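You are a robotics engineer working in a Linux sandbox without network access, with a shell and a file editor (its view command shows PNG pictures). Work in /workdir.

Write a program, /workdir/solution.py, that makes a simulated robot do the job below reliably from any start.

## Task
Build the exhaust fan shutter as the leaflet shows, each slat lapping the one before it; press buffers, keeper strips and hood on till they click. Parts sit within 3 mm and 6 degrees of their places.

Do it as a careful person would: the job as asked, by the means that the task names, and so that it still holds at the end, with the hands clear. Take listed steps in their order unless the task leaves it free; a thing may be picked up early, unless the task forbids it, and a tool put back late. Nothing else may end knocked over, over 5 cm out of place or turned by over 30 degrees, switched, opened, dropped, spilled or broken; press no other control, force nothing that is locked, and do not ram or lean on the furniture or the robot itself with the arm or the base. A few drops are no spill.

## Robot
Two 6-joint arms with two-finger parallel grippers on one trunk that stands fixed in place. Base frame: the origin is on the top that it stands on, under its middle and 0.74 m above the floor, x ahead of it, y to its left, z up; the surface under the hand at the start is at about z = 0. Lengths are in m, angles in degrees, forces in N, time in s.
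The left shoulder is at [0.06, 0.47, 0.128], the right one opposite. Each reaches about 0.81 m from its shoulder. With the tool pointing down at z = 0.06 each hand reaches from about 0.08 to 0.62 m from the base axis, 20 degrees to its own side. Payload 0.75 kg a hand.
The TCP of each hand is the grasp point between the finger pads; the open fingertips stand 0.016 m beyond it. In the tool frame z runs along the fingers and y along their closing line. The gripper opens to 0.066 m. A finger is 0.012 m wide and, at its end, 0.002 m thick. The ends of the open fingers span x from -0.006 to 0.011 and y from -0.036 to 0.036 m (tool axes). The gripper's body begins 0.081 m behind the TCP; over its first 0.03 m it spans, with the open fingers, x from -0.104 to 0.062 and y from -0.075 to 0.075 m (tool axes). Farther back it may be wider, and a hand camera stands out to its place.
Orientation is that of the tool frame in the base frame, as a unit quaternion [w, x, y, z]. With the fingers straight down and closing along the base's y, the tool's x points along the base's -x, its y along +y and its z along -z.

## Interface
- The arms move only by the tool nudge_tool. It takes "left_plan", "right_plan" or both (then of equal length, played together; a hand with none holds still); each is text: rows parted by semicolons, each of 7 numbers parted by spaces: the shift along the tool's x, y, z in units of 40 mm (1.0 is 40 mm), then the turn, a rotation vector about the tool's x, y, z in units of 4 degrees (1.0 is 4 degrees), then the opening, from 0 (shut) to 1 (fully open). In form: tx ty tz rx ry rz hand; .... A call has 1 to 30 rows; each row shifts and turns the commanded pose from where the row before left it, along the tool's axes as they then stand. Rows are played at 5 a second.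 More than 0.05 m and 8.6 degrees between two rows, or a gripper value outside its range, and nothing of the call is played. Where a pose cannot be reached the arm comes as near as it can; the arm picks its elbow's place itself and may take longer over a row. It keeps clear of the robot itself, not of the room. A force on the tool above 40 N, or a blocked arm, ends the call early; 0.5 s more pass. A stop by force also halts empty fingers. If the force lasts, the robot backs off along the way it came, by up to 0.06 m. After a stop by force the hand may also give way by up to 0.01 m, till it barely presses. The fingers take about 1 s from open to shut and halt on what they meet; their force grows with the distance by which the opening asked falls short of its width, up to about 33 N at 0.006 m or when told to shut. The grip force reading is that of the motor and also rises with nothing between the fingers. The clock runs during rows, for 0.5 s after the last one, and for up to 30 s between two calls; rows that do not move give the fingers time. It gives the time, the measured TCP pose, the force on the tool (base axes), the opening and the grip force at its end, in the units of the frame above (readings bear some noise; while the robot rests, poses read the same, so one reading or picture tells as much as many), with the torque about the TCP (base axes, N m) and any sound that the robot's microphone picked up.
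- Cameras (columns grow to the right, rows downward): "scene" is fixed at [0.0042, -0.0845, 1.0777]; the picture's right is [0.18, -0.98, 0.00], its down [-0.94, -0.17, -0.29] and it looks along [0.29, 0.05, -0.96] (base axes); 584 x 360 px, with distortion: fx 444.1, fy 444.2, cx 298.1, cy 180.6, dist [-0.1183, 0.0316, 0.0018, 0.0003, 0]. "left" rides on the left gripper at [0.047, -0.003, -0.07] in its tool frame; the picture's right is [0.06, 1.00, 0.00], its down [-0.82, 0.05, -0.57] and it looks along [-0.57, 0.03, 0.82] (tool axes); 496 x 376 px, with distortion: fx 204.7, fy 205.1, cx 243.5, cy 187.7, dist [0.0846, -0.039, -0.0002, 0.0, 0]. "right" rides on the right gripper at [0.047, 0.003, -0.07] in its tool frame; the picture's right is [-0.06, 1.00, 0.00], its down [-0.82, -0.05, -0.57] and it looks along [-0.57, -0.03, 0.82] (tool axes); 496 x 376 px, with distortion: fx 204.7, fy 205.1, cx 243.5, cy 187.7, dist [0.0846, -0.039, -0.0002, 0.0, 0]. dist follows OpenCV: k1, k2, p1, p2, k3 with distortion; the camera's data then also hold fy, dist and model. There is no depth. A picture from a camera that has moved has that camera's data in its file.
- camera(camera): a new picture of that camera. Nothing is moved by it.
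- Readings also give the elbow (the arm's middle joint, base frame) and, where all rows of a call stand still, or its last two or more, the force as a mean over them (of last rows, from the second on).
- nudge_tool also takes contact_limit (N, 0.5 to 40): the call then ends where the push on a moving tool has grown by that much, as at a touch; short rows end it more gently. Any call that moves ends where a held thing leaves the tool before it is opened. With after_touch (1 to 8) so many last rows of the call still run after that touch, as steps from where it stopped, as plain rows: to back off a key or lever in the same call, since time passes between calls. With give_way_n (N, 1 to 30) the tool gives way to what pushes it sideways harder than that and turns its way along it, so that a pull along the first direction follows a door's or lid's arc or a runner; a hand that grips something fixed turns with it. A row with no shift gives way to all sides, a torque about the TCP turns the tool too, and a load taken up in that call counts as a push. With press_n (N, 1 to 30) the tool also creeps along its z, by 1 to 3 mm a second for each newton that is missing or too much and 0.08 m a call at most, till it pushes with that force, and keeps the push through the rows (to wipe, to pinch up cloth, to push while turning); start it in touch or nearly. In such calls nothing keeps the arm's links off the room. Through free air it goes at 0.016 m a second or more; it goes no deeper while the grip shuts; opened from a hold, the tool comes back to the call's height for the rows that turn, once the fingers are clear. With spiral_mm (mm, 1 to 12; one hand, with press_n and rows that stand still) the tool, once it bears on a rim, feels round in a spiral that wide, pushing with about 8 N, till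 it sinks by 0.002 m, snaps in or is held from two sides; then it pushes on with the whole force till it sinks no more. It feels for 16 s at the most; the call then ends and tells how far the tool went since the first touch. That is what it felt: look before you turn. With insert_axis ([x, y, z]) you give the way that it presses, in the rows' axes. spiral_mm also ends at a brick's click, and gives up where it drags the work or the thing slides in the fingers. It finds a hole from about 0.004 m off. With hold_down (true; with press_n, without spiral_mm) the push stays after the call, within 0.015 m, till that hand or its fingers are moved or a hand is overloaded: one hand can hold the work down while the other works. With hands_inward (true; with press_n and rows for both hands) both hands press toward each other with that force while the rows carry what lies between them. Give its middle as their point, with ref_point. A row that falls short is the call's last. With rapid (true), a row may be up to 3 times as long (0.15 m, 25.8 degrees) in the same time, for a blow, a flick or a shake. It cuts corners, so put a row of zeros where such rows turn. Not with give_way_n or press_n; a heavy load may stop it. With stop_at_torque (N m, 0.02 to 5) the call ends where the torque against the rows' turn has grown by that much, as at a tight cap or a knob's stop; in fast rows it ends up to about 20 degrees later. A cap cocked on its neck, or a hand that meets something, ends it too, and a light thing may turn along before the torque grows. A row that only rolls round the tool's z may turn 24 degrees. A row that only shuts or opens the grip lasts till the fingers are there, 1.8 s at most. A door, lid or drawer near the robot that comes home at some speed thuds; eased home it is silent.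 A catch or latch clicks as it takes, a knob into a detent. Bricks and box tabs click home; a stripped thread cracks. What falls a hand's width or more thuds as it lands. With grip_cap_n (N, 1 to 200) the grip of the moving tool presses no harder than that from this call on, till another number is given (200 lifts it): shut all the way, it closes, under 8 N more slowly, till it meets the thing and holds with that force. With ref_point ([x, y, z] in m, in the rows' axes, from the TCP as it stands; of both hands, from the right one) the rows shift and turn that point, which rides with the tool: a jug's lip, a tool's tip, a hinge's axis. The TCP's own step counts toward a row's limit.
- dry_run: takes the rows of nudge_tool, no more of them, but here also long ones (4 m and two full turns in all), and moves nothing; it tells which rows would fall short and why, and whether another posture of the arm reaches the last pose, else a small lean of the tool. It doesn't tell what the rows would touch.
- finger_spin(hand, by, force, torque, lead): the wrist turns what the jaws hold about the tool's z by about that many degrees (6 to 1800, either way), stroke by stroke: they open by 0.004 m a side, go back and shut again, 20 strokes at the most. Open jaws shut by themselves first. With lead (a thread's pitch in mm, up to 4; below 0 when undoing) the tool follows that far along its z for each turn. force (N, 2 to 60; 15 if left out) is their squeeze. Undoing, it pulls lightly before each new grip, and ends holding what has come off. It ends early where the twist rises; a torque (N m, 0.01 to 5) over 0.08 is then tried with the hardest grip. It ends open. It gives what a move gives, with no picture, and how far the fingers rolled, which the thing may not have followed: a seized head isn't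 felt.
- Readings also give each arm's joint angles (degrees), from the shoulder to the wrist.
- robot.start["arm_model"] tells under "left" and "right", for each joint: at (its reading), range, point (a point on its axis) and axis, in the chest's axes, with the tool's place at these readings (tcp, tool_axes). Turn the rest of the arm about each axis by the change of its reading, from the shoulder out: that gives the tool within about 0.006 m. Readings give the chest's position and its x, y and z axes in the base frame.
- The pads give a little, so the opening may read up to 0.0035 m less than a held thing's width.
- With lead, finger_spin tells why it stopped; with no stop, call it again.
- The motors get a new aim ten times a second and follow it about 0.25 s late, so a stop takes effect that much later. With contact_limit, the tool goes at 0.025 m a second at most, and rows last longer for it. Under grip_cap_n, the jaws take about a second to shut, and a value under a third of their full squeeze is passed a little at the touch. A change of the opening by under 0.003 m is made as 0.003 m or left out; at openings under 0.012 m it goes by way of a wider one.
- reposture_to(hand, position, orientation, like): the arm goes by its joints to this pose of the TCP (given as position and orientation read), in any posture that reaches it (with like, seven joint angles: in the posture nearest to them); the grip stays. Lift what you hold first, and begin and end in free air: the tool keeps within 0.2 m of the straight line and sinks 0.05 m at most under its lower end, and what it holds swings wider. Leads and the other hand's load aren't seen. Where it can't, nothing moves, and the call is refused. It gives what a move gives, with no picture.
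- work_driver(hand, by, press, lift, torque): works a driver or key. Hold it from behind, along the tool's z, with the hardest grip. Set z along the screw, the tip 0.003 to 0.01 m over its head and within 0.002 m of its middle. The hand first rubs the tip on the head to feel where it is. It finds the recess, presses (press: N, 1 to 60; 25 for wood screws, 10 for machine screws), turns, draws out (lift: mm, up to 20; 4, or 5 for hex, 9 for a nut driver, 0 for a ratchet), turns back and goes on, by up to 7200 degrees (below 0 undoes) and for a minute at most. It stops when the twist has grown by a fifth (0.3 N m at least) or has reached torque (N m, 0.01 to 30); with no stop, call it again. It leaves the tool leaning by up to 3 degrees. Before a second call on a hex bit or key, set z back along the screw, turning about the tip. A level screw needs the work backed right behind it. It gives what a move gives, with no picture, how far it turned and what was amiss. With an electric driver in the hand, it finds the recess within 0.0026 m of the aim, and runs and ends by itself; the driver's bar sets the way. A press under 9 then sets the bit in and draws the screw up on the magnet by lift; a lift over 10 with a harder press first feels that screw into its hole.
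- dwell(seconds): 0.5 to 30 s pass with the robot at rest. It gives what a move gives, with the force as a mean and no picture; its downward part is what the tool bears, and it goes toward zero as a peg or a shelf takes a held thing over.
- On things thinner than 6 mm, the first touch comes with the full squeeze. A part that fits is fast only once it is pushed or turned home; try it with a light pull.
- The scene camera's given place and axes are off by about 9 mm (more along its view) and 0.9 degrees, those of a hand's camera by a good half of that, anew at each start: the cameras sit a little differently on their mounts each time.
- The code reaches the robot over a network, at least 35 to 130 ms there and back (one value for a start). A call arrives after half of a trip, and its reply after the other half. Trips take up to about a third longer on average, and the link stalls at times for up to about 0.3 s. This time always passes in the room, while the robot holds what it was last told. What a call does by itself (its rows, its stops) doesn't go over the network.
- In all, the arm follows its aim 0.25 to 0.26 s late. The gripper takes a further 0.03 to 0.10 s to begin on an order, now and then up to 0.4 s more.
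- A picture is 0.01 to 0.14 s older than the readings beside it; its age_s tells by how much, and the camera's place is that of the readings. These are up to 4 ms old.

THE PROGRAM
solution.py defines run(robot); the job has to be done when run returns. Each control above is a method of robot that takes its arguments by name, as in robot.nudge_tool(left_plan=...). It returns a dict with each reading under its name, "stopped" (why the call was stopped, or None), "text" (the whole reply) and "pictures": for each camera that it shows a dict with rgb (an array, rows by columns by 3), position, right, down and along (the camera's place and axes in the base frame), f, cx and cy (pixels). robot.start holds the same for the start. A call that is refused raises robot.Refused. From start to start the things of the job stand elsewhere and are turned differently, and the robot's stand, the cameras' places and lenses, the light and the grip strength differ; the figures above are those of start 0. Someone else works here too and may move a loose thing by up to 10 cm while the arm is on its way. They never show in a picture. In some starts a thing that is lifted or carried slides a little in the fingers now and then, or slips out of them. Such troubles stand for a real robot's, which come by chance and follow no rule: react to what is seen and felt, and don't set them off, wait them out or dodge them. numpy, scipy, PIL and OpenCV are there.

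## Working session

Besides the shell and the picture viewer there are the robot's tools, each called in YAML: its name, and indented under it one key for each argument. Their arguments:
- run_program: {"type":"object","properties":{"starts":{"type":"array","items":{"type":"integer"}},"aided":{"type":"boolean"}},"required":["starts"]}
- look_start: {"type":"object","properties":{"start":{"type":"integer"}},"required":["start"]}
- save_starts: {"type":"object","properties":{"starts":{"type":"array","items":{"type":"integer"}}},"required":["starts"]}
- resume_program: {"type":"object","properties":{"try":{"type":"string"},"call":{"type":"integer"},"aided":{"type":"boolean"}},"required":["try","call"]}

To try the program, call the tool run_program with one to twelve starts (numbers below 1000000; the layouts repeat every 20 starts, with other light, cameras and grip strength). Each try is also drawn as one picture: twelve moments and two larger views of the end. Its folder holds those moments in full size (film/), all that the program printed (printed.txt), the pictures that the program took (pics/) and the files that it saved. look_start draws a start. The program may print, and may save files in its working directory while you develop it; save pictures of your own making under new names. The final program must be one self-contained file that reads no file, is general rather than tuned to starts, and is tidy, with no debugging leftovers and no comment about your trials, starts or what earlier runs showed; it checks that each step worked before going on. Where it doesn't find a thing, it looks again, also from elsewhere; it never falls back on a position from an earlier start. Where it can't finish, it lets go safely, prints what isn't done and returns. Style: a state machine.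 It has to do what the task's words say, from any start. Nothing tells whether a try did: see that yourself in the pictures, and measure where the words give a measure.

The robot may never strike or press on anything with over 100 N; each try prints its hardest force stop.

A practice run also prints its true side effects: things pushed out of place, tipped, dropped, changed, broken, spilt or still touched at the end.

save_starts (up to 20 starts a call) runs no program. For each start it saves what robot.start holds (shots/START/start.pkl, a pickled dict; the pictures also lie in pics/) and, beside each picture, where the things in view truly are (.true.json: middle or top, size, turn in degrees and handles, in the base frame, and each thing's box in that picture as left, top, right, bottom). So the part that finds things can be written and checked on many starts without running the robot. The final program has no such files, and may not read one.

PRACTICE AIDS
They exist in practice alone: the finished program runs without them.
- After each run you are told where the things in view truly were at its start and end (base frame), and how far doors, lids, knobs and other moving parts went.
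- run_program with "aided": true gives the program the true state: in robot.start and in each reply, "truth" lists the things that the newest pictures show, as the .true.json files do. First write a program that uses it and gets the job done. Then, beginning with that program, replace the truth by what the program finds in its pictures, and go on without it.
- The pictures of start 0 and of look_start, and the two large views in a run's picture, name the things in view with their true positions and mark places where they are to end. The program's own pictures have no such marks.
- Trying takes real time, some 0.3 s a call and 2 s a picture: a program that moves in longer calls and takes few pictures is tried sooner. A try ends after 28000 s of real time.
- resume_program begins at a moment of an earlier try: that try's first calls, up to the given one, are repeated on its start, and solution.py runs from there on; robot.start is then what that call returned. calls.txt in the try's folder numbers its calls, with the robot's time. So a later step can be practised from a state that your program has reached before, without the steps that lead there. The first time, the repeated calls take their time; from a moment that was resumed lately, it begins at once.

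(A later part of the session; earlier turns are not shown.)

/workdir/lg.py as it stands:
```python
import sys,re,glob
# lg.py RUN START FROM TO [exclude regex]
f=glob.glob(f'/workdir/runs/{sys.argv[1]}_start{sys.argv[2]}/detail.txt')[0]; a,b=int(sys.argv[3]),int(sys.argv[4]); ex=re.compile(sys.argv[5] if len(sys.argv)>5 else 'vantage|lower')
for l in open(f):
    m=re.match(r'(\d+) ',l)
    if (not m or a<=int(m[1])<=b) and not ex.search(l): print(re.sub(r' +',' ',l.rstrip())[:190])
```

run_program:
  starts: [621,701,702,703,704,706,708,710,711,712,714,718]

```text
start 621: the program ran to its end; ended at 2039 s after 1089 calls; force stops 0; side effects: none; picture: runs/046_start621/film.png
truly, at the start (base frame, m): shutter frame middle [0.259, 0.019, 0.022], turned -9.0 degrees; shutter slat middle [0.175, 0.256, 0.024], turned -93.0 degrees; shutter slat middle [0.239, 0.253, 0.024], turned -93.0 degrees; shutter slat middle [0.302, 0.249, 0.024], turned -93.0 degrees; shutter slat middle [0.366, 0.246, 0.024], turned -93.0 degrees; shutter slat middle [0.43, 0.243, 0.024], turned -93.0 degrees; insect screen middle [0.315, -0.205, 0.024], turned -90.0 degrees; keeper strip middle [0.275, -0.317, 0.015], turned -90.0 degrees; keeper strip middle [0.282, -0.451, 0.011], turned -15.0 degrees; rain hood middle [0.425, -0.225, 0.027], turned -90.0 degrees; trim board middle [0.3, -0.255, 0.008], turned -90.0 degrees; leaflet middle [0.59, 0.003, 0.133], turned -88.0 degrees; slat board middle [0.303, 0.249, 0.011], turned -93.0 degrees; brown plug middle [0.475, -0.268, 0.006], turned 0.0 degrees; yellow plug middle [0.504, -0.268, 0.006], turned 0.0 degrees; brown lead middle [0.475, -0.395, 0.003]
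truly, at the end (base frame, m): shutter frame middle [0.276, 0.025, 0.022], turned 175.0 degrees; shutter slat middle [0.273, 0.003, 0.033], turned 175.0 degrees; shutter slat middle [0.281, 0.086, 0.033], turned 175.0 degrees; shutter slat middle [0.277, 0.03, 0.033], turned 175.0 degrees; shutter slat middle [0.279, 0.058, 0.033], turned 175.0 degrees; shutter slat middle [0.27, -0.026, 0.033], turned 175.0 degrees; insect screen middle [0.275, 0.023, 0.012], turned 175.0 degrees; keeper strip middle [0.195, 0.032, 0.04], turned 175.0 degrees; keeper strip middle [0.357, 0.018, 0.04], turned 175.0 degrees; rain hood middle [0.268, -0.061, 0.052], turned 175.0 degrees; trim board middle [0.3, -0.255, 0.008], turned -90.0 degrees; slat board middle [0.303, 0.249, 0.011], turned -93.0 degrees; brown plug middle [0.475, -0.268, 0.006], turned 0.0 degrees; brown lead middle [0.475, -0.395, 0.003]; yellow plug middle [0.504, -0.268, 0.006], turned 0.0 degrees; yellow lead middle [0.505, -0.395, 0.003]
202 frame, set_down: the right arm was stopped: stopped in row 1 (right hand): the held thing left the tool; the commanded pose is now the measured one
634 keeper strip, find: not found
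674 keeper strip, find: not found
713 keeper strip, find: not found
755 keeper strip, find: not found
801 keeper strip, find: not found
835 keeper strip, find: not found
875 keeper strip, find: not found
919 keeper strip, find: not found
953 keeper strip, find: not found
end: seated 11 calls 1089 t 2039.0 real 3755 cpu 430 MB 292

start 701: the program ran to its end; ended at 1067 s after 636 calls; force stops 0; side effects: none; picture: runs/046_start701/film.png
truly, at the start (base frame, m): shutter frame middle [0.259, 0.019, 0.022], turned -9.0 degrees; shutter slat middle [0.175, 0.256, 0.024], turned -93.0 degrees; shutter slat middle [0.239, 0.253, 0.024], turned -93.0 degrees; shutter slat middle [0.303, 0.249, 0.024], turned -93.0 degrees; shutter slat middle [0.367, 0.246, 0.024], turned -93.0 degrees; shutter slat middle [0.43, 0.243, 0.024], turned -93.0 degrees; insect screen middle [0.315, -0.205, 0.024], turned -90.0 degrees; rubber buffer middle [0.172, -0.2, 0.015], turned -166.0 degrees; rubber buffer middle [0.153, -0.253, 0.006], turned 3.0 degrees; keeper strip middle [0.275, -0.317, 0.015], turned -90.0 degrees; keeper strip middle [0.282, -0.451, 0.011], turned -15.0 degrees; rain hood middle [0.425, -0.225, 0.027], turned -90.0 degrees; slat board middle [0.303, 0.249, 0.011], turned -93.0 degrees; trim board middle [0.3, -0.255, 0.008], turned -90.0 degrees; leaflet middle [0.59, 0.003, 0.133], turned -88.0 degrees; brown plug middle [0.475, -0.268, 0.006], turned 0.0 degrees
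truly, at the end (base frame, m): shutter frame middle [0.266, 0.04, 0.022], turned 175.0 degrees; shutter slat middle [0.261, -0.011, 0.033], turned 175.0 degrees; shutter slat middle [0.27, 0.073, 0.033], turned 175.0 degrees; shutter slat middle [0.271, 0.101, 0.033], turned 175.0 degrees; shutter slat middle [0.266, 0.045, 0.033], turned 175.0 degrees; shutter slat middle [0.265, 0.017, 0.033], turned 175.0 degrees; insect screen middle [0.266, 0.037, 0.012], turned -5.0 degrees; keeper strip middle [0.347, 0.032, 0.04], turned -5.0 degrees; keeper strip middle [0.186, 0.047, 0.04], turned -5.0 degrees; rain hood middle [0.259, -0.046, 0.052], turned 175.0 degrees; trim board middle [0.3, -0.255, 0.008], turned -90.0 degrees; slat board middle [0.303, 0.249, 0.011], turned -93.0 degrees; brown plug middle [0.475, -0.268, 0.006], turned 0.0 degrees; brown lead middle [0.475, -0.395, 0.003]; yellow plug middle [0.504, -0.268, 0.006], turned 0.0 degrees; yellow lead middle [0.505, -0.395, 0.003]
370 slat, pick: the left arm was stopped: stopped in row 7 (left hand): the held thing left the tool; the commanded pose is now the measured one
end: seated 11 calls 636 t 1067.4 real 2085 cpu 194 MB 272

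start 702: the program ran to its end; ended at 1278 s after 726 calls; force stops 0; side effects: none; picture: runs/046_start702/film.png
truly, at the start (base frame, m): shutter frame middle [0.271, 0.023, 0.022], turned 96.0 degrees; shutter slat middle [0.224, 0.275, 0.024], turned -95.0 degrees; shutter slat middle [0.288, 0.269, 0.024], turned -95.0 degrees; shutter slat middle [0.352, 0.264, 0.024], turned -95.0 degrees; shutter slat middle [0.416, 0.259, 0.024], turned -95.0 degrees; shutter slat middle [0.479, 0.254, 0.024], turned -95.0 degrees; insect screen middle [0.365, -0.205, 0.024], turned -90.0 degrees; rubber buffer middle [0.204, -0.162, 0.006], turned 87.0 degrees; keeper strip middle [0.206, -0.323, 0.015], turned -99.0 degrees; keeper strip middle [0.325, -0.367, 0.015], turned -90.0 degrees; rain hood middle [0.475, -0.225, 0.027], turned -90.0 degrees; trim board middle [0.35, -0.255, 0.008], turned -90.0 degrees; brown plug middle [0.525, -0.268, 0.006], turned 0.0 degrees; yellow plug middle [0.554, -0.268, 0.006], turned 0.0 degrees; brown lead middle [0.525, -0.395, 0.003]; yellow lead middle [0.555, -0.395, 0.003]
truly, at the end (base frame, m): shutter frame middle [0.289, 0.046, 0.022], turned -179.0 degrees; shutter slat middle [0.289, -0.004, 0.033], turned -179.0 degrees; shutter slat middle [0.289, 0.107, 0.033], turned -179.0 degrees; shutter slat middle [0.29, 0.023, 0.033], turned -179.0 degrees; shutter slat middle [0.29, 0.052, 0.033], turned -179.0 degrees; shutter slat middle [0.289, 0.079, 0.033], turned -179.0 degrees; insect screen middle [0.29, 0.043, 0.012], turned 1.0 degrees; keeper strip middle [0.37, 0.047, 0.04], turned -179.0 degrees; keeper strip middle [0.208, 0.044, 0.04], turned 1.0 degrees; rain hood middle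 [0.291, -0.04, 0.052], turned -179.0 degrees; trim board middle [0.35, -0.255, 0.008], turned -90.0 degrees; slat board middle [0.352, 0.264, 0.011], turned -95.0 degrees; brown lead middle [0.525, -0.395, 0.003]; brown plug middle [0.525, -0.268, 0.006], turned 0.0 degrees; yellow lead middle [0.555, -0.395, 0.003]; yellow plug middle [0.554, -0.268, 0.006], turned 0.0 degrees
end: seated 11 calls 726 t 1278.4 real 2678 cpu 256 MB 274

start 703: the program ran to its end; ended at 1043 s after 626 calls; force stops 0; side effects: none; picture: runs/046_start703/film.png
truly, at the start (base frame, m): shutter frame middle [0.257, 0.071, 0.022], turned 21.0 degrees; shutter slat middle [0.207, 0.293, 0.017], turned -124.0 degrees; shutter slat middle [0.306, 0.31, 0.024], turned -90.0 degrees; shutter slat middle [0.37, 0.31, 0.024], turned -90.0 degrees; shutter slat middle [0.434, 0.31, 0.024], turned -90.0 degrees; shutter slat middle [0.498, 0.31, 0.024], turned -90.0 degrees; insect screen middle [0.377, -0.162, 0.024], turned -91.0 degrees; rubber buffer middle [0.275, -0.126, 0.015], turned 150.0 degrees; rubber buffer middle [0.403, -0.326, 0.015], turned -80.0 degrees; keeper strip middle [0.334, -0.273, 0.015], turned -91.0 degrees; keeper strip middle [0.334, -0.414, 0.011], turned 16.0 degrees; rain hood middle [0.535, -0.197, 0.017], turned 178.0 degrees; trim board middle [0.361, -0.211, 0.008], turned -91.0 degrees; slat board middle [0.37, 0.31, 0.011], turned -90.0 degrees; brown plug middle [0.525, -0.218, 0.006], turned 0.0 degrees; yellow plug middle [0.554, -0.218, 0.006], turned 0.0 degrees
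truly, at the end (base frame, m): shutter frame middle [0.27, 0.041, 0.022], turned 180.0 degrees; shutter slat middle [0.27, 0.047, 0.033], turned 180.0 degrees; shutter slat middle [0.27, 0.103, 0.033], turned 180.0 degrees; shutter slat middle [0.271, 0.019, 0.033], turned 180.0 degrees; shutter slat middle [0.271, 0.074, 0.033], turned 180.0 degrees; shutter slat middle [0.27, -0.009, 0.033], turned 180.0 degrees; insect screen middle [0.271, 0.038, 0.012], turned 180.0 degrees; keeper strip middle [0.189, 0.041, 0.04], turned 0.0 degrees; keeper strip middle [0.351, 0.041, 0.04], turned 180.0 degrees; rain hood middle [0.27, -0.045, 0.052], turned -180.0 degrees; slat board middle [0.37, 0.31, 0.011], turned -90.0 degrees; trim board middle [0.361, -0.211, 0.008], turned -91.0 degrees; brown lead middle [0.524, -0.345, 0.003]; brown plug middle [0.524, -0.218, 0.006], turned 0.0 degrees; brown plug middle [0.524, -0.472, 0.006], turned 0.0 degrees; yellow lead middle [0.555, -0.345, 0.003]
end: seated 11 calls 626 t 1042.6 real 2015 cpu 182 MB 276

start 704: the program ran to its end; ended at 1270 s after 700 calls; force stops 0; side effects: none; picture: runs/046_start704/film.png
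truly, at the start (base frame, m): shutter frame middle [0.255, 0.068, 0.022], turned -90.0 degrees; shutter slat middle [0.185, 0.313, 0.024], turned -89.0 degrees; shutter slat middle [0.249, 0.315, 0.024], turned -89.0 degrees; shutter slat middle [0.313, 0.317, 0.024], turned -89.0 degrees; shutter slat middle [0.373, 0.352, 0.023], turned 91.0 degrees; shutter slat middle [0.446, 0.237, 0.019], turned -86.0 degrees; insect screen middle [0.294, -0.129, 0.024], turned 85.0 degrees; rubber buffer middle [0.357, -0.282, 0.015], turned 170.0 degrees; keeper strip middle [0.207, -0.263, 0.015], turned 92.0 degrees; keeper strip middle [0.318, -0.387, 0.012], turned 24.0 degrees; rain hood middle [0.43, -0.183, 0.027], turned -93.0 degrees; trim board middle [0.303, -0.207, 0.008], turned -93.0 degrees; slat board middle [0.313, 0.317, 0.011], turned -89.0 degrees; brown plug middle [0.475, -0.218, 0.006], turned 0.0 degrees; leaflet middle [0.588, 0.073, 0.133], turned -89.0 degrees; yellow plug middle [0.504, -0.218, 0.006], turned 0.0 degrees
truly, at the end (base frame, m): shutter frame middle [0.277, 0.058, 0.022], turned 180.0 degrees; shutter slat middle [0.276, 0.064, 0.033], turned 180.0 degrees; shutter slat middle [0.277, 0.12, 0.033], turned 180.0 degrees; shutter slat middle [0.277, 0.092, 0.033], turned 180.0 degrees; shutter slat middle [0.275, 0.007, 0.033], turned 179.0 degrees; shutter slat middle [0.277, 0.036, 0.033], turned 180.0 degrees; keeper strip middle [0.358, 0.058, 0.04], turned -1.0 degrees; keeper strip middle [0.196, 0.059, 0.04], turned 180.0 degrees; rain hood middle [0.276, -0.028, 0.052], turned 180.0 degrees; slat board middle [0.313, 0.317, 0.011], turned -89.0 degrees; trim board middle [0.303, -0.207, 0.008], turned -93.0 degrees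; brown lead middle [0.475, -0.345, 0.003]; brown plug middle [0.475, -0.218, 0.006], turned 0.0 degrees; yellow lead middle [0.505, -0.345, 0.003]; brown plug middle [0.475, -0.472, 0.006], turned 0.0 degrees; yellow plug middle [0.504, -0.218, 0.006], turned 0.0 degrees
end: seated 11 calls 700 t 1269.6 real 2677 cpu 236 MB 272

start 706: the program ran to its end; ended at 1105 s after 634 calls; force stops 0; side effects: none; picture: runs/046_start706/film.png
truly, at the start (base frame, m): shutter frame middle [0.279, 0.045, 0.022], turned -89.0 degrees; shutter slat middle [0.17, 0.264, 0.024], turned -86.0 degrees; shutter slat middle [0.234, 0.268, 0.024], turned -86.0 degrees; shutter slat middle [0.297, 0.272, 0.024], turned -86.0 degrees; shutter slat middle [0.361, 0.277, 0.024], turned -86.0 degrees; shutter slat middle [0.425, 0.281, 0.024], turned -86.0 degrees; insect screen middle [0.309, -0.175, 0.023], turned 84.0 degrees; rubber buffer middle [0.21, -0.427, 0.006], turned -106.0 degrees; keeper strip middle [0.275, -0.317, 0.015], turned -90.0 degrees; keeper strip middle [0.275, -0.367, 0.015], turned -90.0 degrees; rain hood middle [0.488, -0.247, 0.018], turned 170.0 degrees; slat board middle [0.298, 0.272, 0.011], turned -86.0 degrees; trim board middle [0.3, -0.255, 0.008], turned -90.0 degrees; leaflet middle [0.583, 0.055, 0.133], turned -91.0 degrees; brown plug middle [0.475, -0.268, 0.006], turned 0.0 degrees; yellow plug middle [0.504, -0.268, 0.006], turned 0.0 degrees
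truly, at the end (base frame, m): shutter frame middle [0.276, 0.048, 0.022], turned -180.0 degrees; shutter slat middle [0.275, 0.026, 0.033], turned -180.0 degrees; shutter slat middle [0.276, 0.082, 0.033], turned 180.0 degrees; shutter slat middle [0.276, 0.109, 0.033], turned -180.0 degrees; shutter slat middle [0.275, 0.054, 0.033], turned -180.0 degrees; shutter slat middle [0.277, -0.002, 0.033], turned 180.0 degrees; insect screen middle [0.276, 0.046, 0.012], turned -180.0 degrees; keeper strip middle [0.357, 0.048, 0.04], turned 0.0 degrees; keeper strip middle [0.195, 0.048, 0.04], turned 0.0 degrees; rain hood middle [0.276, -0.038, 0.052], turned 180.0 degrees; slat board middle [0.298, 0.272, 0.011], turned -86.0 degrees; trim board middle [0.3, -0.255, 0.008], turned -90.0 degrees; brown lead middle [0.475, -0.395, 0.003]; brown plug middle [0.475, -0.268, 0.006], turned 0.0 degrees; yellow lead middle [0.505, -0.395, 0.003]; yellow plug middle [0.504, -0.268, 0.006], turned 0.0 degrees
end: seated 11 calls 634 t 1104.8 real 2206 cpu 196 MB 267

start 708: the program ran to its end; ended at 1074 s after 620 calls; force stops 0; side effects: none; picture: runs/046_start708/film.png
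truly, at the start (base frame, m): shutter frame middle [0.306, 0.036, 0.022], turned -88.0 degrees; shutter slat middle [0.184, 0.26, 0.024], turned -86.0 degrees; shutter slat middle [0.248, 0.265, 0.024], turned -86.0 degrees; shutter slat middle [0.312, 0.27, 0.024], turned -86.0 degrees; shutter slat middle [0.376, 0.275, 0.024], turned -86.0 degrees; shutter slat middle [0.44, 0.28, 0.024], turned -86.0 degrees; insect screen middle [0.297, -0.182, 0.024], turned -18.0 degrees; rubber buffer middle [0.162, -0.329, 0.015], turned -76.0 degrees; keeper strip middle [0.275, -0.317, 0.015], turned -90.0 degrees; keeper strip middle [0.244, -0.395, 0.014], turned -106.0 degrees; rain hood middle [0.456, -0.256, 0.011], turned 90.0 degrees; slat board middle [0.312, 0.27, 0.011], turned -86.0 degrees; trim board middle [0.3, -0.255, 0.008], turned -90.0 degrees; leaflet middle [0.585, 0.025, 0.133], turned -90.0 degrees; brown plug middle [0.478, -0.268, 0.006], turned -1.0 degrees; yellow plug middle [0.504, -0.268, 0.006], turned 0.0 degrees
truly, at the end (base frame, m): shutter frame middle [0.276, 0.041, 0.022], turned -179.0 degrees; shutter slat middle [0.278, -0.009, 0.033], turned -179.0 degrees; shutter slat middle [0.275, 0.075, 0.033], turned -179.0 degrees; shutter slat middle [0.275, 0.103, 0.033], turned -179.0 degrees; shutter slat middle [0.276, 0.019, 0.033], turned -179.0 degrees; shutter slat middle [0.277, 0.047, 0.033], turned -179.0 degrees; insect screen middle [0.276, 0.038, 0.012], turned 1.0 degrees; keeper strip middle [0.194, 0.04, 0.04], turned 1.0 degrees; keeper strip middle [0.357, 0.043, 0.04], turned -179.0 degrees; rain hood middle [0.277, -0.045, 0.052], turned -179.0 degrees; slat board middle [0.312, 0.27, 0.011], turned -86.0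 degrees; trim board middle [0.3, -0.255, 0.008], turned -90.0 degrees; brown lead middle [0.475, -0.395, 0.003]; brown plug middle [0.478, -0.268, 0.006], turned -1.0 degrees; yellow lead middle [0.505, -0.395, 0.003]; yellow plug middle [0.504, -0.268, 0.006], turned 0.0 degrees
end: seated 11 calls 620 t 1073.7 real 2295 cpu 204 MB 267

start 710: the program ran to its end; ended at 1162 s after 682 calls; force stops 1, the hardest at 44 N; side effects: none; picture: runs/046_start710/film.png
truly, at the start (base frame, m): shutter frame middle [0.366, 0.022, 0.022], turned -94.0 degrees; shutter slat middle [0.214, 0.265, 0.024], turned -89.0 degrees; shutter slat middle [0.278, 0.266, 0.024], turned -89.0 degrees; shutter slat middle [0.342, 0.268, 0.024], turned -89.0 degrees; shutter slat middle [0.406, 0.27, 0.024], turned -89.0 degrees; shutter slat middle [0.47, 0.271, 0.024], turned -89.0 degrees; insect screen middle [0.328, -0.218, 0.024], turned -134.0 degrees; keeper strip middle [0.4, -0.417, 0.006], turned 88.0 degrees; keeper strip middle [0.245, -0.37, 0.015], turned 92.0 degrees; rain hood middle [0.485, -0.269, 0.012], turned 93.0 degrees; trim board middle [0.35, -0.255, 0.008], turned -90.0 degrees; slat board middle [0.342, 0.268, 0.011], turned -89.0 degrees; brown plug middle [0.525, -0.268, 0.006], turned 0.0 degrees; yellow plug middle [0.554, -0.268, 0.006], turned 0.0 degrees; leaflet middle [0.639, 0.094, 0.133], turned -91.0 degrees; brown lead middle [0.525, -0.395, 0.003]
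truly, at the end (base frame, m): shutter frame middle [0.283, 0.042, 0.022], turned -180.0 degrees; shutter slat middle [0.283, -0.008, 0.033], turned -180.0 degrees; shutter slat middle [0.283, 0.104, 0.033], turned -180.0 degrees; shutter slat middle [0.283, 0.02, 0.033], turned -180.0 degrees; shutter slat middle [0.283, 0.048, 0.033], turned -180.0 degrees; shutter slat middle [0.283, 0.076, 0.033], turned -180.0 degrees; insect screen middle [0.283, 0.039, 0.012], turned 0.0 degrees; keeper strip middle [0.202, 0.042, 0.04], turned -180.0 degrees; keeper strip middle [0.364, 0.043, 0.04], turned 0.0 degrees; rain hood middle [0.283, -0.044, 0.052], turned -180.0 degrees; slat board middle [0.343, 0.268, 0.011], turned -89.0 degrees; trim board middle [0.35, -0.255, 0.008], turned -90.0 degrees; brown lead middle [0.525, -0.395, 0.003]; brown plug middle [0.525, -0.268, 0.006], turned 0.0 degrees; yellow lead middle [0.555, -0.395, 0.003]; yellow plug middle [0.554, -0.268, 0.006], turned 0.0 degrees
662 hood, release: the left arm was stopped: stopped in row 6 (left hand): the force on the tool passed its limit at 44 N (the readings are from after the stop); the commanded pose is now the measured one
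end: seated 11 calls 682 t 1162.0 real 2319 cpu 203 MB 274

start 711: the program ran to its end; ended at 1058 s after 654 calls; force stops 0; side effects: none; picture: runs/046_start711/film.png
truly, at the start (base frame, m): shutter frame middle [0.272, 0.076, 0.022], turned 6.0 degrees; shutter slat middle [0.224, 0.325, 0.024], turned -90.0 degrees; shutter slat middle [0.288, 0.324, 0.024], turned -90.0 degrees; shutter slat middle [0.352, 0.324, 0.024], turned -90.0 degrees; shutter slat middle [0.416, 0.324, 0.024], turned -90.0 degrees; shutter slat middle [0.48, 0.323, 0.024], turned -90.0 degrees; insect screen middle [0.365, -0.155, 0.024], turned -90.0 degrees; rubber buffer middle [0.245, -0.115, 0.015], turned -90.0 degrees; keeper strip middle [0.325, -0.267, 0.015], turned -90.0 degrees; keeper strip middle [0.389, -0.376, 0.012], turned 56.0 degrees; rain hood middle [0.488, -0.201, 0.016], turned 74.0 degrees; slat board middle [0.353, 0.324, 0.011], turned -90.0 degrees; trim board middle [0.35, -0.205, 0.008], turned -90.0 degrees; leaflet middle [0.628, 0.103, 0.133], turned -90.0 degrees; brown plug middle [0.525, -0.218, 0.006], turned 0.0 degrees; yellow plug middle [0.554, -0.218, 0.006], turned 0.0 degrees
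truly, at the end (base frame, m): shutter frame middle [0.276, 0.047, 0.022], turned 179.0 degrees; shutter slat middle [0.277, 0.081, 0.033], turned 179.0 degrees; shutter slat middle [0.276, 0.109, 0.033], turned 179.0 degrees; shutter slat middle [0.276, -0.004, 0.033], turned 180.0 degrees; shutter slat middle [0.276, 0.025, 0.033], turned 179.0 degrees; shutter slat middle [0.276, 0.052, 0.033], turned 179.0 degrees; insect screen middle [0.276, 0.045, 0.012], turned 179.0 degrees; keeper strip middle [0.195, 0.048, 0.04], turned -1.0 degrees; keeper strip middle [0.357, 0.046, 0.04], turned 179.0 degrees; rain hood middle [0.275, -0.039, 0.052], turned 179.0 degrees; slat board middle [0.353, 0.324, 0.011], turned -90.0 degrees; trim board middle [0.349, -0.205, 0.008], turned -90.0 degrees; brown lead middle [0.525, -0.345, 0.003]; brown plug middle [0.525, -0.218, 0.006], turned 0.0 degrees; brown plug middle [0.525, -0.472, 0.006], turned 0.0 degrees; yellow lead middle [0.555, -0.345, 0.003]
end: seated 11 calls 654 t 1058.2 real 2114 cpu 202 MB 270

start 712: the program ran to its end; ended at 1390 s after 797 calls; force stops 0; side effects: none; picture: runs/046_start712/film.png
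truly, at the start (base frame, m): shutter frame middle [0.336, 0.027, 0.022], turned -96.0 degrees; shutter slat middle [0.159, 0.257, 0.024], turned -88.0 degrees; shutter slat middle [0.223, 0.259, 0.024], turned -88.0 degrees; shutter slat middle [0.287, 0.262, 0.024], turned -88.0 degrees; shutter slat middle [0.351, 0.265, 0.024], turned -88.0 degrees; shutter slat middle [0.415, 0.267, 0.024], turned -88.0 degrees; insect screen middle [0.314, -0.203, 0.024], turned -92.0 degrees; rubber buffer middle [0.175, -0.167, 0.015], turned 174.0 degrees; rubber buffer middle [0.174, -0.258, 0.015], turned 41.0 degrees; keeper strip middle [0.296, -0.313, 0.015], turned 79.0 degrees; keeper strip middle [0.259, -0.452, 0.011], turned 157.0 degrees; rain hood middle [0.495, -0.249, 0.011], turned -35.0 degrees; trim board middle [0.298, -0.252, 0.008], turned -92.0 degrees; leaflet middle [0.585, 0.025, 0.133], turned -90.0 degrees; brown plug middle [0.473, -0.271, 0.006], turned -2.0 degrees; slat board middle [0.288, 0.262, 0.011], turned -88.0 degrees
truly, at the end (base frame, m): shutter frame middle [0.273, 0.044, 0.022], turned 180.0 degrees; shutter slat middle [0.274, -0.007, 0.033], turned 180.0 degrees; shutter slat middle [0.272, 0.049, 0.033], turned -180.0 degrees; shutter slat middle [0.273, 0.077, 0.033], turned 180.0 degrees; shutter slat middle [0.273, 0.105, 0.033], turned 180.0 degrees; shutter slat middle [0.273, 0.021, 0.033], turned 180.0 degrees; insect screen middle [0.274, 0.042, 0.012], turned 0.0 degrees; keeper strip middle [0.192, 0.044, 0.04], turned -180.0 degrees; keeper strip middle [0.354, 0.043, 0.04], turned -180.0 degrees; rain hood middle [0.273, -0.042, 0.052], turned 180.0 degrees; slat board middle [0.288, 0.262, 0.011], turned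 -88.0 degrees; trim board middle [0.298, -0.252, 0.008], turned -92.0 degrees; brown lead middle [0.468, -0.398, 0.003]; brown plug middle [0.473, -0.271, 0.006], turned -2.0 degrees; yellow lead middle [0.497, -0.399, 0.003]; yellow plug middle [0.5, -0.273, 0.006], turned 0.0 degrees
483 slat, insert: the left arm was stopped: stopped in row 19 (left hand): the held thing left the tool; the commanded pose is now the measured one
487 slat, insert: it does not sit in the fingers as it should
518 slat, find: not found
674 keeper strip, insert: the right arm was stopped: stopped in row 26 (right hand): the held thing left the tool; the commanded pose is now the measured one
end: seated 11 calls 797 t 1390.3 real 2821 cpu 281 MB 275

start 714: the program ran to its end; ended at 1219 s after 698 calls; force stops 0; side effects: none; picture: runs/046_start714/film.png
truly, at the start (base frame, m): shutter frame middle [0.279, 0.029, 0.022], turned -88.0 degrees; shutter slat middle [0.164, 0.25, 0.024], turned -88.0 degrees; shutter slat middle [0.228, 0.252, 0.024], turned -88.0 degrees; shutter slat middle [0.291, 0.255, 0.024], turned -88.0 degrees; shutter slat middle [0.355, 0.257, 0.024], turned -88.0 degrees; shutter slat middle [0.419, 0.259, 0.024], turned -88.0 degrees; insect screen middle [0.315, -0.205, 0.024], turned -90.0 degrees; rubber buffer middle [0.21, -0.111, 0.006], turned 176.0 degrees; rubber buffer middle [0.197, -0.461, 0.006], turned 104.0 degrees; keeper strip middle [0.275, -0.317, 0.015], turned -90.0 degrees; keeper strip middle [0.303, -0.396, 0.014], turned -73.0 degrees; rain hood middle [0.425, -0.225, 0.027], turned -90.0 degrees; slat board middle [0.292, 0.255, 0.011], turned -88.0 degrees; trim board middle [0.3, -0.255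, 0.008], turned -90.0 degrees; leaflet middle [0.586, 0.135, 0.133], turned -93.0 degrees; brown plug middle [0.475, -0.268, 0.006], turned 0.0 degrees
truly, at the end (base frame, m): shutter frame middle [0.273, 0.042, 0.022], turned -179.0 degrees; shutter slat middle [0.275, -0.009, 0.033], turned -179.0 degrees; shutter slat middle [0.274, 0.047, 0.033], turned -179.0 degrees; shutter slat middle [0.273, 0.075, 0.033], turned -179.0 degrees; shutter slat middle [0.272, 0.104, 0.033], turned -179.0 degrees; shutter slat middle [0.274, 0.02, 0.033], turned -179.0 degrees; insect screen middle [0.273, 0.041, 0.012], turned -179.0 degrees; keeper strip middle [0.192, 0.041, 0.04], turned 1.0 degrees; keeper strip middle [0.354, 0.043, 0.04], turned -179.0 degrees; rain hood middle [0.274, -0.044, 0.052], turned -180.0 degrees; slat board middle [0.292, 0.255, 0.011], turned -88.0 degrees; trim board middle [0.299, -0.253, 0.008], turned -90.0 degrees; brown lead middle [0.475, -0.395, 0.003]; brown plug middle [0.475, -0.268, 0.006], turned 0.0 degrees; yellow lead middle [0.505, -0.395, 0.003]; yellow plug middle [0.504, -0.268, 0.006], turned 0.0 degrees
end: seated 11 calls 698 t 1219.1 real 2448 cpu 229 MB 269

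start 718: the program ran to its end; ended at 1301 s after 729 calls; force stops 0; side effects: none; picture: runs/046_start718/film.png
truly, at the start (base frame, m): shutter frame middle [0.365, 0.071, 0.022], turned -7.0 degrees; shutter slat middle [0.242, 0.31, 0.024], turned -90.0 degrees; shutter slat middle [0.306, 0.31, 0.024], turned -90.0 degrees; shutter slat middle [0.37, 0.31, 0.024], turned -90.0 degrees; shutter slat middle [0.434, 0.31, 0.024], turned -90.0 degrees; shutter slat middle [0.498, 0.31, 0.024], turned -90.0 degrees; insect screen middle [0.365, -0.155, 0.024], turned -90.0 degrees; rubber buffer middle [0.265, -0.222, 0.015], turned 58.0 degrees; keeper strip middle [0.2, -0.295, 0.014], turned -83.0 degrees; keeper strip middle [0.355, -0.378, 0.011], turned -120.0 degrees; rain hood middle [0.573, -0.193, 0.011], turned 3.0 degrees; trim board middle [0.35, -0.205, 0.008], turned -90.0 degrees; slat board middle [0.37, 0.31, 0.011], turned -90.0 degrees; brown plug middle [0.529, -0.214, 0.006], turned -2.0 degrees; leaflet middle [0.635, 0.075, 0.133], turned -90.0 degrees; yellow plug middle [0.558, -0.215, 0.006], turned -1.0 degrees
truly, at the end (base frame, m): shutter frame middle [0.272, 0.048, 0.022], turned -179.0 degrees; shutter slat middle [0.272, 0.025, 0.033], turned -179.0 degrees; shutter slat middle [0.272, 0.053, 0.033], turned -179.0 degrees; shutter slat middle [0.27, 0.11, 0.033], turned -179.0 degrees; shutter slat middle [0.272, 0.082, 0.033], turned -179.0 degrees; shutter slat middle [0.272, -0.003, 0.033], turned -180.0 degrees; insect screen middle [0.273, 0.047, 0.012], turned 0.0 degrees; keeper strip middle [0.353, 0.049, 0.04], turned -179.0 degrees; keeper strip middle [0.191, 0.047, 0.04],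 turned 0.0 degrees; rain hood middle [0.273, -0.038, 0.052], turned -179.0 degrees; slat board middle [0.37, 0.31, 0.011], turned -90.0 degrees; trim board middle [0.35, -0.205, 0.008], turned -90.0 degrees; brown lead middle [0.525, -0.343, 0.003]; brown plug middle [0.522, -0.47, 0.006], turned -1.0 degrees; brown plug middle [0.528, -0.216, 0.006], turned -2.0 degrees; yellow lead middle [0.555, -0.342, 0.003]
631 hood, insert: the frame is not where it was
658 hood, insert: the frame is not where it was
end: seated 11 calls 729 t 1301.0 real 2614 cpu 274 MB 284
```

```bash
cd /workdir && grep -E "examine keeper|leads|PRINT|adopt|sight keeper" runs/046_start621/detail.txt | awk '$1>540' | cut -c1-200 | head -70
```

```text
568   leads [(0.78, [0.269, -0.322]), (0.56, [0.437, -0.25]), (0.55, [0.278, -0.442]), (0.44, [0.428, -0.229])]
571   examine keeper strip 0.851 0 0.799 [80, 80, 56, 55] at [266, -323, 15] -1 0
573   examine keeper strip 0.88 0 0.861 [82, 82, 82, 51, 49] at [267, -323, 16] -1 1
573   sight keeper strip W0.86 m0.92 w0.88 c0.72 s0.6 n151 [ 0.2  0.1  1.8  0.3  1.2 -0. ]
573   sight keeper strip W0.80 m0.91 w0.79 c0.60 s0.3 n324 [-0.5  0.  -0.9 -0.2 -0.7  0.1]
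575   sight keeper strip W0.89 m0.91 w0.83 c0.93 s1.3 n159 [-0.3  0.4 -0.6 -0.1 -0.6  0.2]
625   leads [(0.56, [0.437, -0.25]), (0.55, [0.278, -0.442]), (0.44, [0.428, -0.229])]
630   examine keeper strip 0.617 72 0.843 [85, 84, 61, 60] at [271, -457, 12] 74 3
634   examine keeper strip 0.454 90 -0.0129 [21, 3, 2, -1] at [437, -225, -16] -101 114
634 PRINT keeper strip, find: not found
659   leads [(0.79, [0.272, -0.457]), (0.45, [0.422, -0.238]), (0.37, [0.329, 0.035]), (0.33, [0.251, -0.082]), (0.32, [0.293, -0.088]), (0.3, [0.269, -0.022]), (0.29, [0.344, 0.008])]
662   examine keeper strip 0.542 72 0.847 [83, 83, 61, 59] at [271, -457, 12] 74 3
666   examine keeper strip 0.442 90 0.223 [20, 13, 12, 10] at [443, -232, -27] 88 73
669   examine keeper strip 0.273 84 0.428 [42, 38, 38, 37] at [337, 23, 27] -96 8
672   examine keeper strip 0.335 174 0.289 [37, 33, 29, 27] at [253, -70, 3] -5 99
674   examine keeper strip 0.316 174 0.159 [15, 15, 11, 10] at [292, -89, 4] 176 3
674 PRINT keeper strip, find: not found
699   leads [(0.81, [0.272, -0.457]), (0.65, [0.443, -0.232]), (0.31, [0.221, -0.079]), (0.27, [0.287, 0.011])]
702   examine keeper strip 0.541 72 0.834 [83, 83, 62, 58] at [271, -457, 12] 74 3
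706   examine keeper strip 0.276 90 0.305 [23, 23, 19, 18] at [437, -253, -53] 92 90
708   examine keeper strip 0.313 174 0.0878 [10, 8, 7, 6] at [224, -73, 20] 174 19
711   examine keeper strip 0.281 174 0.452 [70, 70, 66, 64] at [285, 25, 74] 175 36
713   examine keeper strip 0.415 84 0.368 [48, 42, 41, 40, 27] at [292, 24, 79] -6 26
713 PRINT keeper strip, find: not found
739   leads [(0.57, [0.278, -0.442]), (0.56, [0.437, -0.25]), (0.41, [0.269, -0.085]), (0.36, [0.29, 0.122])]
742   examine keeper strip 0.606 72 0.845 [85, 84, 59, 58] at [271, -457, 12] 74 3
748   examine keeper strip 0.406 174 0.304 [47, 45, 29, 18] at [269, -69, 0] 176 78
750   examine keeper strip 0.288 174 0.687 [0, 0, 0, 0] at [287, -41, 10] -6 85
752   examine keeper strip 0.384 174 0.207 [26, 25, 19, 19, 0] at [265, -27, 46] 175 15
755   examine keeper strip 0.364 174 0.511 [39, 21, 10, 7] at [290, 109, 20] 174 17
755 PRINT keeper strip, find: not found
782   leads [(0.78, [0.269, -0.46]), (0.52, [0.422, -0.235]), (0.37, [0.329, 0.035]), (0.36, [0.29, -0.088]), (0.33, [0.269, -0.022]), (0.33, [0.233, -0.082])]
785   examine keeper strip 0.538 72 0.824 [84, 84, 60, 58] at [271, -457, 11] 74 3
789   examine keeper strip 0.477 90 0.302 [38, 35, 31, 30] at [463, -250, -55] 89 34
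792   examine keeper strip 0.28 84 0.366 [0, 0, 0, 0] at [345, 23, 18] 85 61
795   examine keeper strip 0.36 174 0.158 [16, 16, 11, 11] at [291, -90, 5] 176 9
797   examine keeper strip 0.289 174 0.233 [66, 61, 51, 25] at [276, -18, 25] -4 16
799   examine keeper strip 1 -4.46 0.399 [41, 41, 32, 30, 0] at [277, -20, 26] -6 8
801   examine keeper strip 0.328 174 0.101 [10, 6, 4, 4] at [236, -88, 24] 171 65
801 PRINT keeper strip, find: not found
826   leads [(0.81, [0.272, -0.457]), (0.65, [0.443, -0.232]), (0.28, [0.218, -0.079])]
829   examine keeper strip 0.543 72 0.798 [83, 83, 61, 59] at [271, -457, 12] -106 3
835   examine keeper strip 0.278 174 0.108 [11, 9, 5, 5] at [216, -80, 3] -6 23
835 PRINT keeper strip, find: not found
860   leads [(0.56, [0.437, -0.238]), (0.56, [0.278, -0.445]), (0.37, [0.269, -0.085]), (0.3, [0.311, 0.119]), (0.29, [0.293, -0.103])]
863   examine keeper strip 0.297 90 0.138 [11, 10, 10, 9] at [434, -237, -32] 90 90
865   examine keeper strip 0.584 72 0.801 [83, 83, 58, 58] at [271, -457, 12] -106 3
869   examine keeper strip 0.374 174 0.206 [32, 17, 17, 16] at [268, -70, -3] 172 5
872   examine keeper strip 0.339 168 0.627 [21, 19, 17, 15] at [295, 91, 46] 170 54
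875   examine keeper strip 0.288 162 0.132 [14, 14, 13, 13] at [298, -98, 4] -15 14
875 PRINT keeper strip, find: not found
900   leads [(0.77, [0.272, -0.454]), (0.5, [0.437, -0.247]), (0.41, [0.329, 0.029]), (0.35, [0.284, -0.022]), (0.34, [0.272, -0.085]), (0.33, [0.239, -0.082])]
903   examine keeper strip 0.559 72 0.845 [84, 84, 57, 57] at [271, -457, 12] 74 3
907   examine keeper strip 0.295 90 0.185 [19, 13, 9, 5] at [434, -232, -29] 91 90
910   examine keeper strip 0.277 84 0.345 [44, 41, 38, 38] at [341, 22, 27] 83 119
913   examine keeper strip 0.541 174 0.231 [23, 22, 18, 18] at [263, -85, 17] 174 0
915   examine keeper strip 0.312 174 0.299 [32, 29, 23, 3, 1] at [262, -72, 10] 174 90
917   examine keeper strip 0.34 174 0.201 [21, 18, 12, 11] at [271, -85, 10] 174 68
919   examine keeper strip 0.33 174 0.131 [19, 11, 9, 9] at [240, -73, -1] 173 11
919 PRINT keeper strip, find: not found
944   leads [(0.8, [0.272, -0.457]), (0.57, [0.443, -0.232]), (0.28, [0.221, -0.079])]
947   examine keeper strip 0.545 72 0.809 [84, 83, 62, 57] at [271, -457, 12] 74 3
951   examine keeper strip 0.312 90 0.118 [26, 26, 17, 16] at [441, -254, -52] 92 81
953   examine keeper strip 0.282 174 0.044 [11, 11, 11, 10] at [222, -82, 14] -7 66
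953 PRINT keeper strip, find: not found
978   leads [(0.56, [0.437, -0.238]), (0.56, [0.278, -0.442]), (0.39, [0.272, -0.085]), (0.38, [0.293, 0.122])]
983   examine keeper strip 0.601 72 0.823 [83, 83, 61, 59] at [271, -457, 12] -106 3
985   examine keeper strip 0.29 66 0.859 [85, 85, 85, 63, 53] at [271, -457, 12] -106 3
985   sight keeper strip W0.88 m0.91 w0.81 c0.89 s0.5 n159 [-0.3 -0.   1.5 -0.7  1.1  0.2]
985   sight keeper strip W0.83 m0.91 w0.79 c0.71 s0.2 n319 [ 0.1 -0.1 -0.6  0.3 -0.8 -0.1]
```

```bash
cd /workdir && cat src/body.py src/world.py; python lg.py 046 718 615 680 'lower|vantage' | cut -c1-170
```

```text
from src.kin import *
from src.view import *

FULL_OPENING = 0.066
TIP = 0.016
USUAL_LOAD = np.array([0, 4.5, 3, 0, 0, 0])
# Spread of an arm's unknown errors: joint offsets, give under its weight, place of its base, place of its camera.
ERROR_SPREAD = np.r_[np.radians([1.0, 1.5, 1.5, 3.0, 3.0, 3.0]), np.radians([0.3, 0.3, 1.0, 1.0]),
                     [3 * MM] * 3, np.radians([0.3] * 2), [1.2 * MM] * 3, np.radians([0.5] * 3)]


class Fingers:
    """The outline of the two open fingers in the tool's axes, in the manner of a Shape."""

    tint, spacing = "black", 4.0
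    OUTLINE = np.array([(15.1, 14.4, -14), (8.8, 2.3, 16), (-0.95, 0, 16), (-17.65, 4.6, -30)]) * MM

    @classmethod
    def edges(cls, eye, spacing):
        share = np.linspace(0.07, 0.95, 16)[:, None]
        points, across = [], []
        for side in (-1, 1):
            outline = (cls.OUTLINE + Y * FULL_OPENING / 2) * (1, side, 1)
            for head, tail in (outline[:2], outline[2:]):
                points.append(head + (tail - head) * share)
                rays = points[-1] - eye
                across.append(side * unit(np.cross(rays, tail - head)) * np.linalg.norm(rays, axis=1)[:, None])
        return np.vstack(points), np.vstack(across), np.ones(4 * len(share), bool)

    @classmethod
    def covers(cls, opening):
        """Closed outlines round all that the fingers and their knuckles hide from the camera."""
        finger = [(11, 2, 17.5), (9, -1, 17.5), (-2, -1, 17.5), (-10.3, 1, -6), (-18.7, 3, -30), (-27, 3, -54), (0, 0.5, -82),
                  (22, 27, -44), (16.4, 14.6, -14)]
        knuckle = [(32, 8, -51), (32.3, 19.5, -52), (30.5, 24.5, -54), (26, 27, -57), (22, 27.5, -60), (19, 29, -70),
                   (10, 34, -79), (10, 2, -79)]
        hump = [(23.8, 8, -41), (23.8, 32, -41), (22, 29, -58), (20, 8, -58)]
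        return [(np.array(outline) * MM + Y * opening / 2) * (1, side, 1) for outline in (finger, knuckle, hump) for side in (-1, 1)]


class Body:
    """Where an arm's fingers and camera truly are, given its readings."""

    def __init__(self, start, side):
        self.side = side
        self.chain = Chain(start["arm_model"][side], start["chest position"])
        self.gain = colour_gain(start["pictures"][side]["rgb"])
        self.told_mount = inv(self.read_pose(start)) @ self.told_camera(start["pictures"][side])
        self.mount = self.told_mount
        self.errors = np.zeros(len(ERROR_SPREAD))

    def read_pose(self, reply):
        w, x, y, z = reply[self.side + "_orientation"]
        return pose(Rotation.from_quat([x, y, z, w]).as_matrix(), reply[self.side + "_position"])

    @staticmethod
    def told_camera(picture):
        axes = np.c_[picture["right"], picture["down"], picture["along"]]
        return pose(Rotation.from_matrix(axes).as_matrix(), picture["position"])

    def joints(self, reply):
        """The joint angles of a reply, refined by the finer reading of the tool's pose."""
        q = np.radians(reply[self.side + "_joint angles"])[JOINTS]
        weight = np.repeat([1 / (0.1 * MM), 1 / np.radians(0.04)], 3)
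        J, miss = self.chain.jacobian(q) * weight[:, None], gap(self.read_pose(reply), self.chain.forward(q)) * weight
        return q + np.linalg.solve(J.T @ J + np.eye(6) / np.radians(0.1) ** 2, J.T @ miss)

    def find_fingers(self, picture):
        """Learns from the open fingers in a picture how the camera sits on the hand. They are sought with their shading levelled."""
        view, level = View(picture, self.gain), View(picture, self.gain)
        level.image = np.maximum(level.image, 50)
        told, doubt = inv(self.told_mount), np.diag(np.r_[5 * MM, 5 * MM, 8 * MM, np.radians([0.3] * 3)] ** 2)
        rough = max((level.fit(Fingers, told, lax * doubt) for lax in (1, 2)), key=worth)
        found = rough and view.refine(Fingers, told, doubt, (), gap(rough.T, told))
        if found:
            self.mount = inv(found.T)

    def offsets(self, q, errors):
        return errors[:6] + np.r_[0, errors[6:10], 0] * (self.chain.weight_torque(q) - USUAL_LOAD)

    def ends(self, errors):
        base = nudged(pose(p=self.chain.points[1]), np.r_[errors[10:15], 0]) @ pose(p=-self.chain.points[1])
        return base, nudged(np.eye(4), errors[15:])

    def tool(self, q, errors=None):
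        errors = self.errors if errors is None else errors
        base, hand = self.ends(errors)
        return base @ self.chain.forward(q + self.offsets(q, errors)) @ hand

    def camera(self, q, errors=None):
        return self.tool(q, errors) @ self.mount

    def view(self, picture, reply):
        """A picture as a View, with the stance of the arm that took it."""
        view = View(picture, self.gain)
        for outline in Fingers.covers(reply[self.side + "_gripper_width"]):
            view.hide(apply(inv(self.mount), outline))
        q = self.joints(reply)
        camera = self.camera(q)
        slopes = np.array([gap(self.camera(q, self.errors + d), camera) for d in 1e-5 * np.eye(len(self.errors))]).T / 1e-5
        view.stance = SimpleNamespace(body=self, q=q, slopes=slopes)
        return view
from src.body import *

# What one picture's reckoned camera pose may be off by, however well the arm's errors are known.
VIEW_NOISE = np.diag(np.repeat([0.4 * MM, np.radians(0.12)], 3) ** 2)
SHAPE_NOISE = np.diag(np.repeat([0.3 * MM, np.radians(0.2)], 3) ** 2)


def spread(shift, height, tilt, yaw):
    """The covariance of a pose, from its uncertainties in mm and degrees."""
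    return np.diag(np.r_[np.array([shift, shift, height]) * MM, np.radians([tilt, tilt, yaw])] ** 2)


def both(R):
    return np.kron(np.eye(2), R)


class Place:
    """Where a thing stands for as long as nothing moves it."""

    def __init__(self, T, doubt):
        self.T, self.guess, self.doubt, self.cov, self.slot = T, T, doubt, doubt, None


class World:
    """Estimates the arms' errors and the places of things together, from all that the cameras have seen."""

    def __init__(self, bodies):
        self.bodies, self.places, self.sightings = bodies, [], []
        self.cov = np.diag(np.tile(ERROR_SPREAD, len(bodies)) ** 2)

    def columns(self, stance):
        return len(ERROR_SPREAD) * self.bodies.index(stance.body) + np.arange(len(ERROR_SPREAD))

    def model(self, stance, place):
        """A place's pose in the camera's axes, its slopes by the arm's errors and by the place, and its noise."""
        camera = stance.body.camera(stance.q)
        into = both(camera[:3, :3].T)
        lever = np.eye(6)
        lever[:3, 3:] = -skew(place.T[:3, 3] - camera[:3, 3])
        return inv(camera) @ place.T, np.c_[-into @ lever @ stance.slopes, into], into @ lever @ VIEW_NOISE @ lever.T @ into.T

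    def expect(self, view, place):
        """A place's pose in the camera's axes, and the covariance of that."""
        T, slopes, noise = self.model(view.stance, place)
        columns = self.columns(view.stance)
        if place.slot is None:
            cov = block_diag(self.cov[np.ix_(columns, columns)], place.doubt)
        else:
            columns = np.r_[columns, place.slot]
            cov = self.cov[np.ix_(columns, columns)]
        return T, slopes @ cov @ slopes.T + noise

    def add(self, view, place, fit):
        if place.slot is None:
            place.slot = len(self.bodies) * len(ERROR_SPREAD) + 6 * len(self.places) + np.arange(6)
            self.places.append(place)
        self.sightings.append((view.stance, place, fit))
        self.solve()

    def solve(self):
        count = len(self.bodies) * len(ERROR_SPREAD)
        for turn_number in range(5):
            normal = block_diag(np.diag(np.tile(ERROR_SPREAD, len(self.bodies)) ** -2), *(np.linalg.inv(p.doubt) for p in self.places))
            pull = normal @ np.concatenate([-b.errors for b in self.bodies] + [gap(p.guess, p.T) for p in self.places])
            for stance, place, fit in self.sightings:
                T, slopes, noise = self.model(stance, place)
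                miss = gap(fit.measured, T)
                weight = np.linalg.solve(fit.information @ (noise + SHAPE_NOISE) + np.eye(6), fit.information)
                fit.chi = miss @ weight @ miss  #DEV
                if turn_number or fit is not self.sightings[-1][2]:
                    weight = weight / (1 + miss @ weight @ miss / 25)
                columns = np.r_[self.columns(stance), place.slot]
                normal[np.ix_(columns, columns)] += slopes.T @ weight @ slopes
                pull[columns] += slopes.T @ weight @ miss
            self.cov = np.linalg.inv(normal)
            step = self.cov @ pull
            for body, part in zip(self.bodies, np.split(step[:count], len(self.bodies))):
                body.errors = body.errors + part
            for place in self.places:
                place.T, place.cov = nudged(place.T, step[place.slot]), self.cov[np.ix_(place.slot, place.slot)]
            if turn_number and np.abs(step).max() < 1e-3:
                break
615 grip 17.1 18
620 held W0.77 m0.81 w0.57 c0.87 s0.6 n272 [ 0. 0.9 -0.4 0.1 -0.3 0.8]
620 STATE route hood 10 t=1088.6 real=2117
620 route 5.31e-197 12.1
620 STATE insert hood 10 t=1088.6 real=2117
622 held W0.93 m0.92 w0.88 c0.98 s0.2 n274 [-0.2 0.1 0.1 0.2 0.1 -0. ]
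622 sight frame W0.80 m0.81 w0.57 c1.00 s1.1 n98 [-0.3 0.2 0.4 0. 0.1 -0.2]
622 off [[-1.2, -30.2, 35.9], [-1.2, -30.5, 35.6]]
631 held W0.94 m0.95 w0.89 c0.98 s0.1 n274 [0. 0.1 0. 0. 0. 0. ]
631 sight frame W0.52 m0.82 w0.54 c0.00 s2.9 n41 [ 1.7 0.1 0.5 -0.1 -0.3 0.4]
631 whole frame W0.56 m0.68 w0.56 c0.36 s1.6 n378 [ 0.4 -0.5 -0.1 0.1 -0.2 -0.2]
631 sight frame W0.52 m0.75 w0.58 c0.00 s0.4 n39 [ 1. -0.5 -0.2 -0.1 0. -0.4]
631 PRINT hood, insert: the frame is not where it was
631 STATE recover hood 10 t=1104.8 real=2165
633 STATE route hood 10 t=1117.5 real=2186
633 route 4e-197 12.1
633 STATE insert hood 10 t=1117.5 real=2187
635 held W0.93 m0.93 w0.86 c0.98 s0.1 n274 [-0. -0.1 -0.1 -0.3 -0.1 -0. ]
635 sight frame W0.84 m0.83 w0.69 c1.00 s0.6 n98 [ 0.1 -0.2 0. 0. 0. -0.1]
635 off [[-1.0, -29.3, 36.9], [-1.0, -30.3, 37.0]]
644 held W0.90 m0.93 w0.75 c0.98 s0.1 n274 [ 0. 0. 0.1 0. 0.1 -0. ]
644 sight frame W0.60 m0.86 w0.72 c0.00 s1.4 n37 [ 0.3 0.5 -0.2 -0.1 -0.1 0.2]
644 whole frame W0.61 m0.71 w0.62 c0.44 s1.9 n391 [ 0.3 -0.3 -0. 0.1 -0.3 -0.2]
644 sight frame W0.61 m0.86 w0.72 c0.00 s0.4 n37 [ 1.2 -0.7 -0.3 -0. 0. -0.8]
644 off [[-0.4, -1.5, 10.7], [-0.4, -1.2, 11.7]]
651 held W0.87 m0.87 w0.76 c0.99 s0.5 n276 [-0. -0.1 -0.2 -0.4 -0.3 0. ]
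651 sight frame W0.84 m0.83 w0.68 c1.00 s0.7 n77 [ 0.3 0. -0. 0. 0.1 0. ]
651 off [[0.5, 2.8, 13.3], [0.5, 2.5, 14.7]]
658 held W0.92 m0.93 w0.84 c0.98 s0.4 n274 [ 0. 0.1 0.2 0.2 0.2 -0. ]
658 sight frame W0.55 m0.78 w0.63 c0.00 s0.9 n38 [-0.1 0.4 -0.1 0. 0.1 0.1]
658 sight frame W0.72 m0.73 w0.53 c0.95 s1.7 n69 [ 0.2 6.1 -0.8 -0.2 -0.1 0.1]
658 whole frame W0.58 m0.69 w0.56 c0.40 s1.5 n375 [-0.1 -0.1 -0.1 0.1 -0.2 -0.1]
658 PRINT hood, insert: the frame is not where it was
658 STATE recover hood 10 t=1157.8 real=2297
660 STATE set_down hood 10 t=1169.7 real=2316
660 parking 7.84 [[ 0. 1. 0. 0.41] [ 1. -0. 0. 0.05] [ 0. 0. -1. 0.02] [ 0. 0. 0. 1. ]]
672 STATE find hood 10 t=1189.2 real=2356
674 sight frame W0.90 m0.91 w0.78 c1.00 s0.7 n181 [ 0.2 -0.4 -0.2 -0.1 -0. 0.1]
674 changes [(0.73, [0.398, 0.029], np.float64(90.0))]
674 leads [(0.5, [0.494, -0.364]), (0.35, [0.503, -0.331]), (0.33, [0.269, -0.583])]
676 examine hood 0.899 90 0.857 [84, 84, 83, 63, 61, 53, 50, 48, 46, 36] at [418, 30, 20] 88 8
676 sight hood W0.87 m0.88 w0.72 c1.00 s0.6 n171 [-1.5 0.2 0.8 0.2 2.2 0.7]
676 sight hood W0.93 m0.93 w0.91 c0.97 s1.0 n112 [ 2.3 -0.8 0. -1.8 -4.3 -1.9]
676 check [[-192.3, -112.9, -33.8], [-99.8, -23.1, -28.7]] 6.72 False
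676 STATE pick hood 10 t=1199.2 real=2378
676 pick left 0.667 -1 0.024 10 0 0 0.013
678 sight hood W0.75 m0.87 w0.83 c1.00 s7.5 n287 [-2.2 0.6 -3. 4. 4.8 1.4]
```

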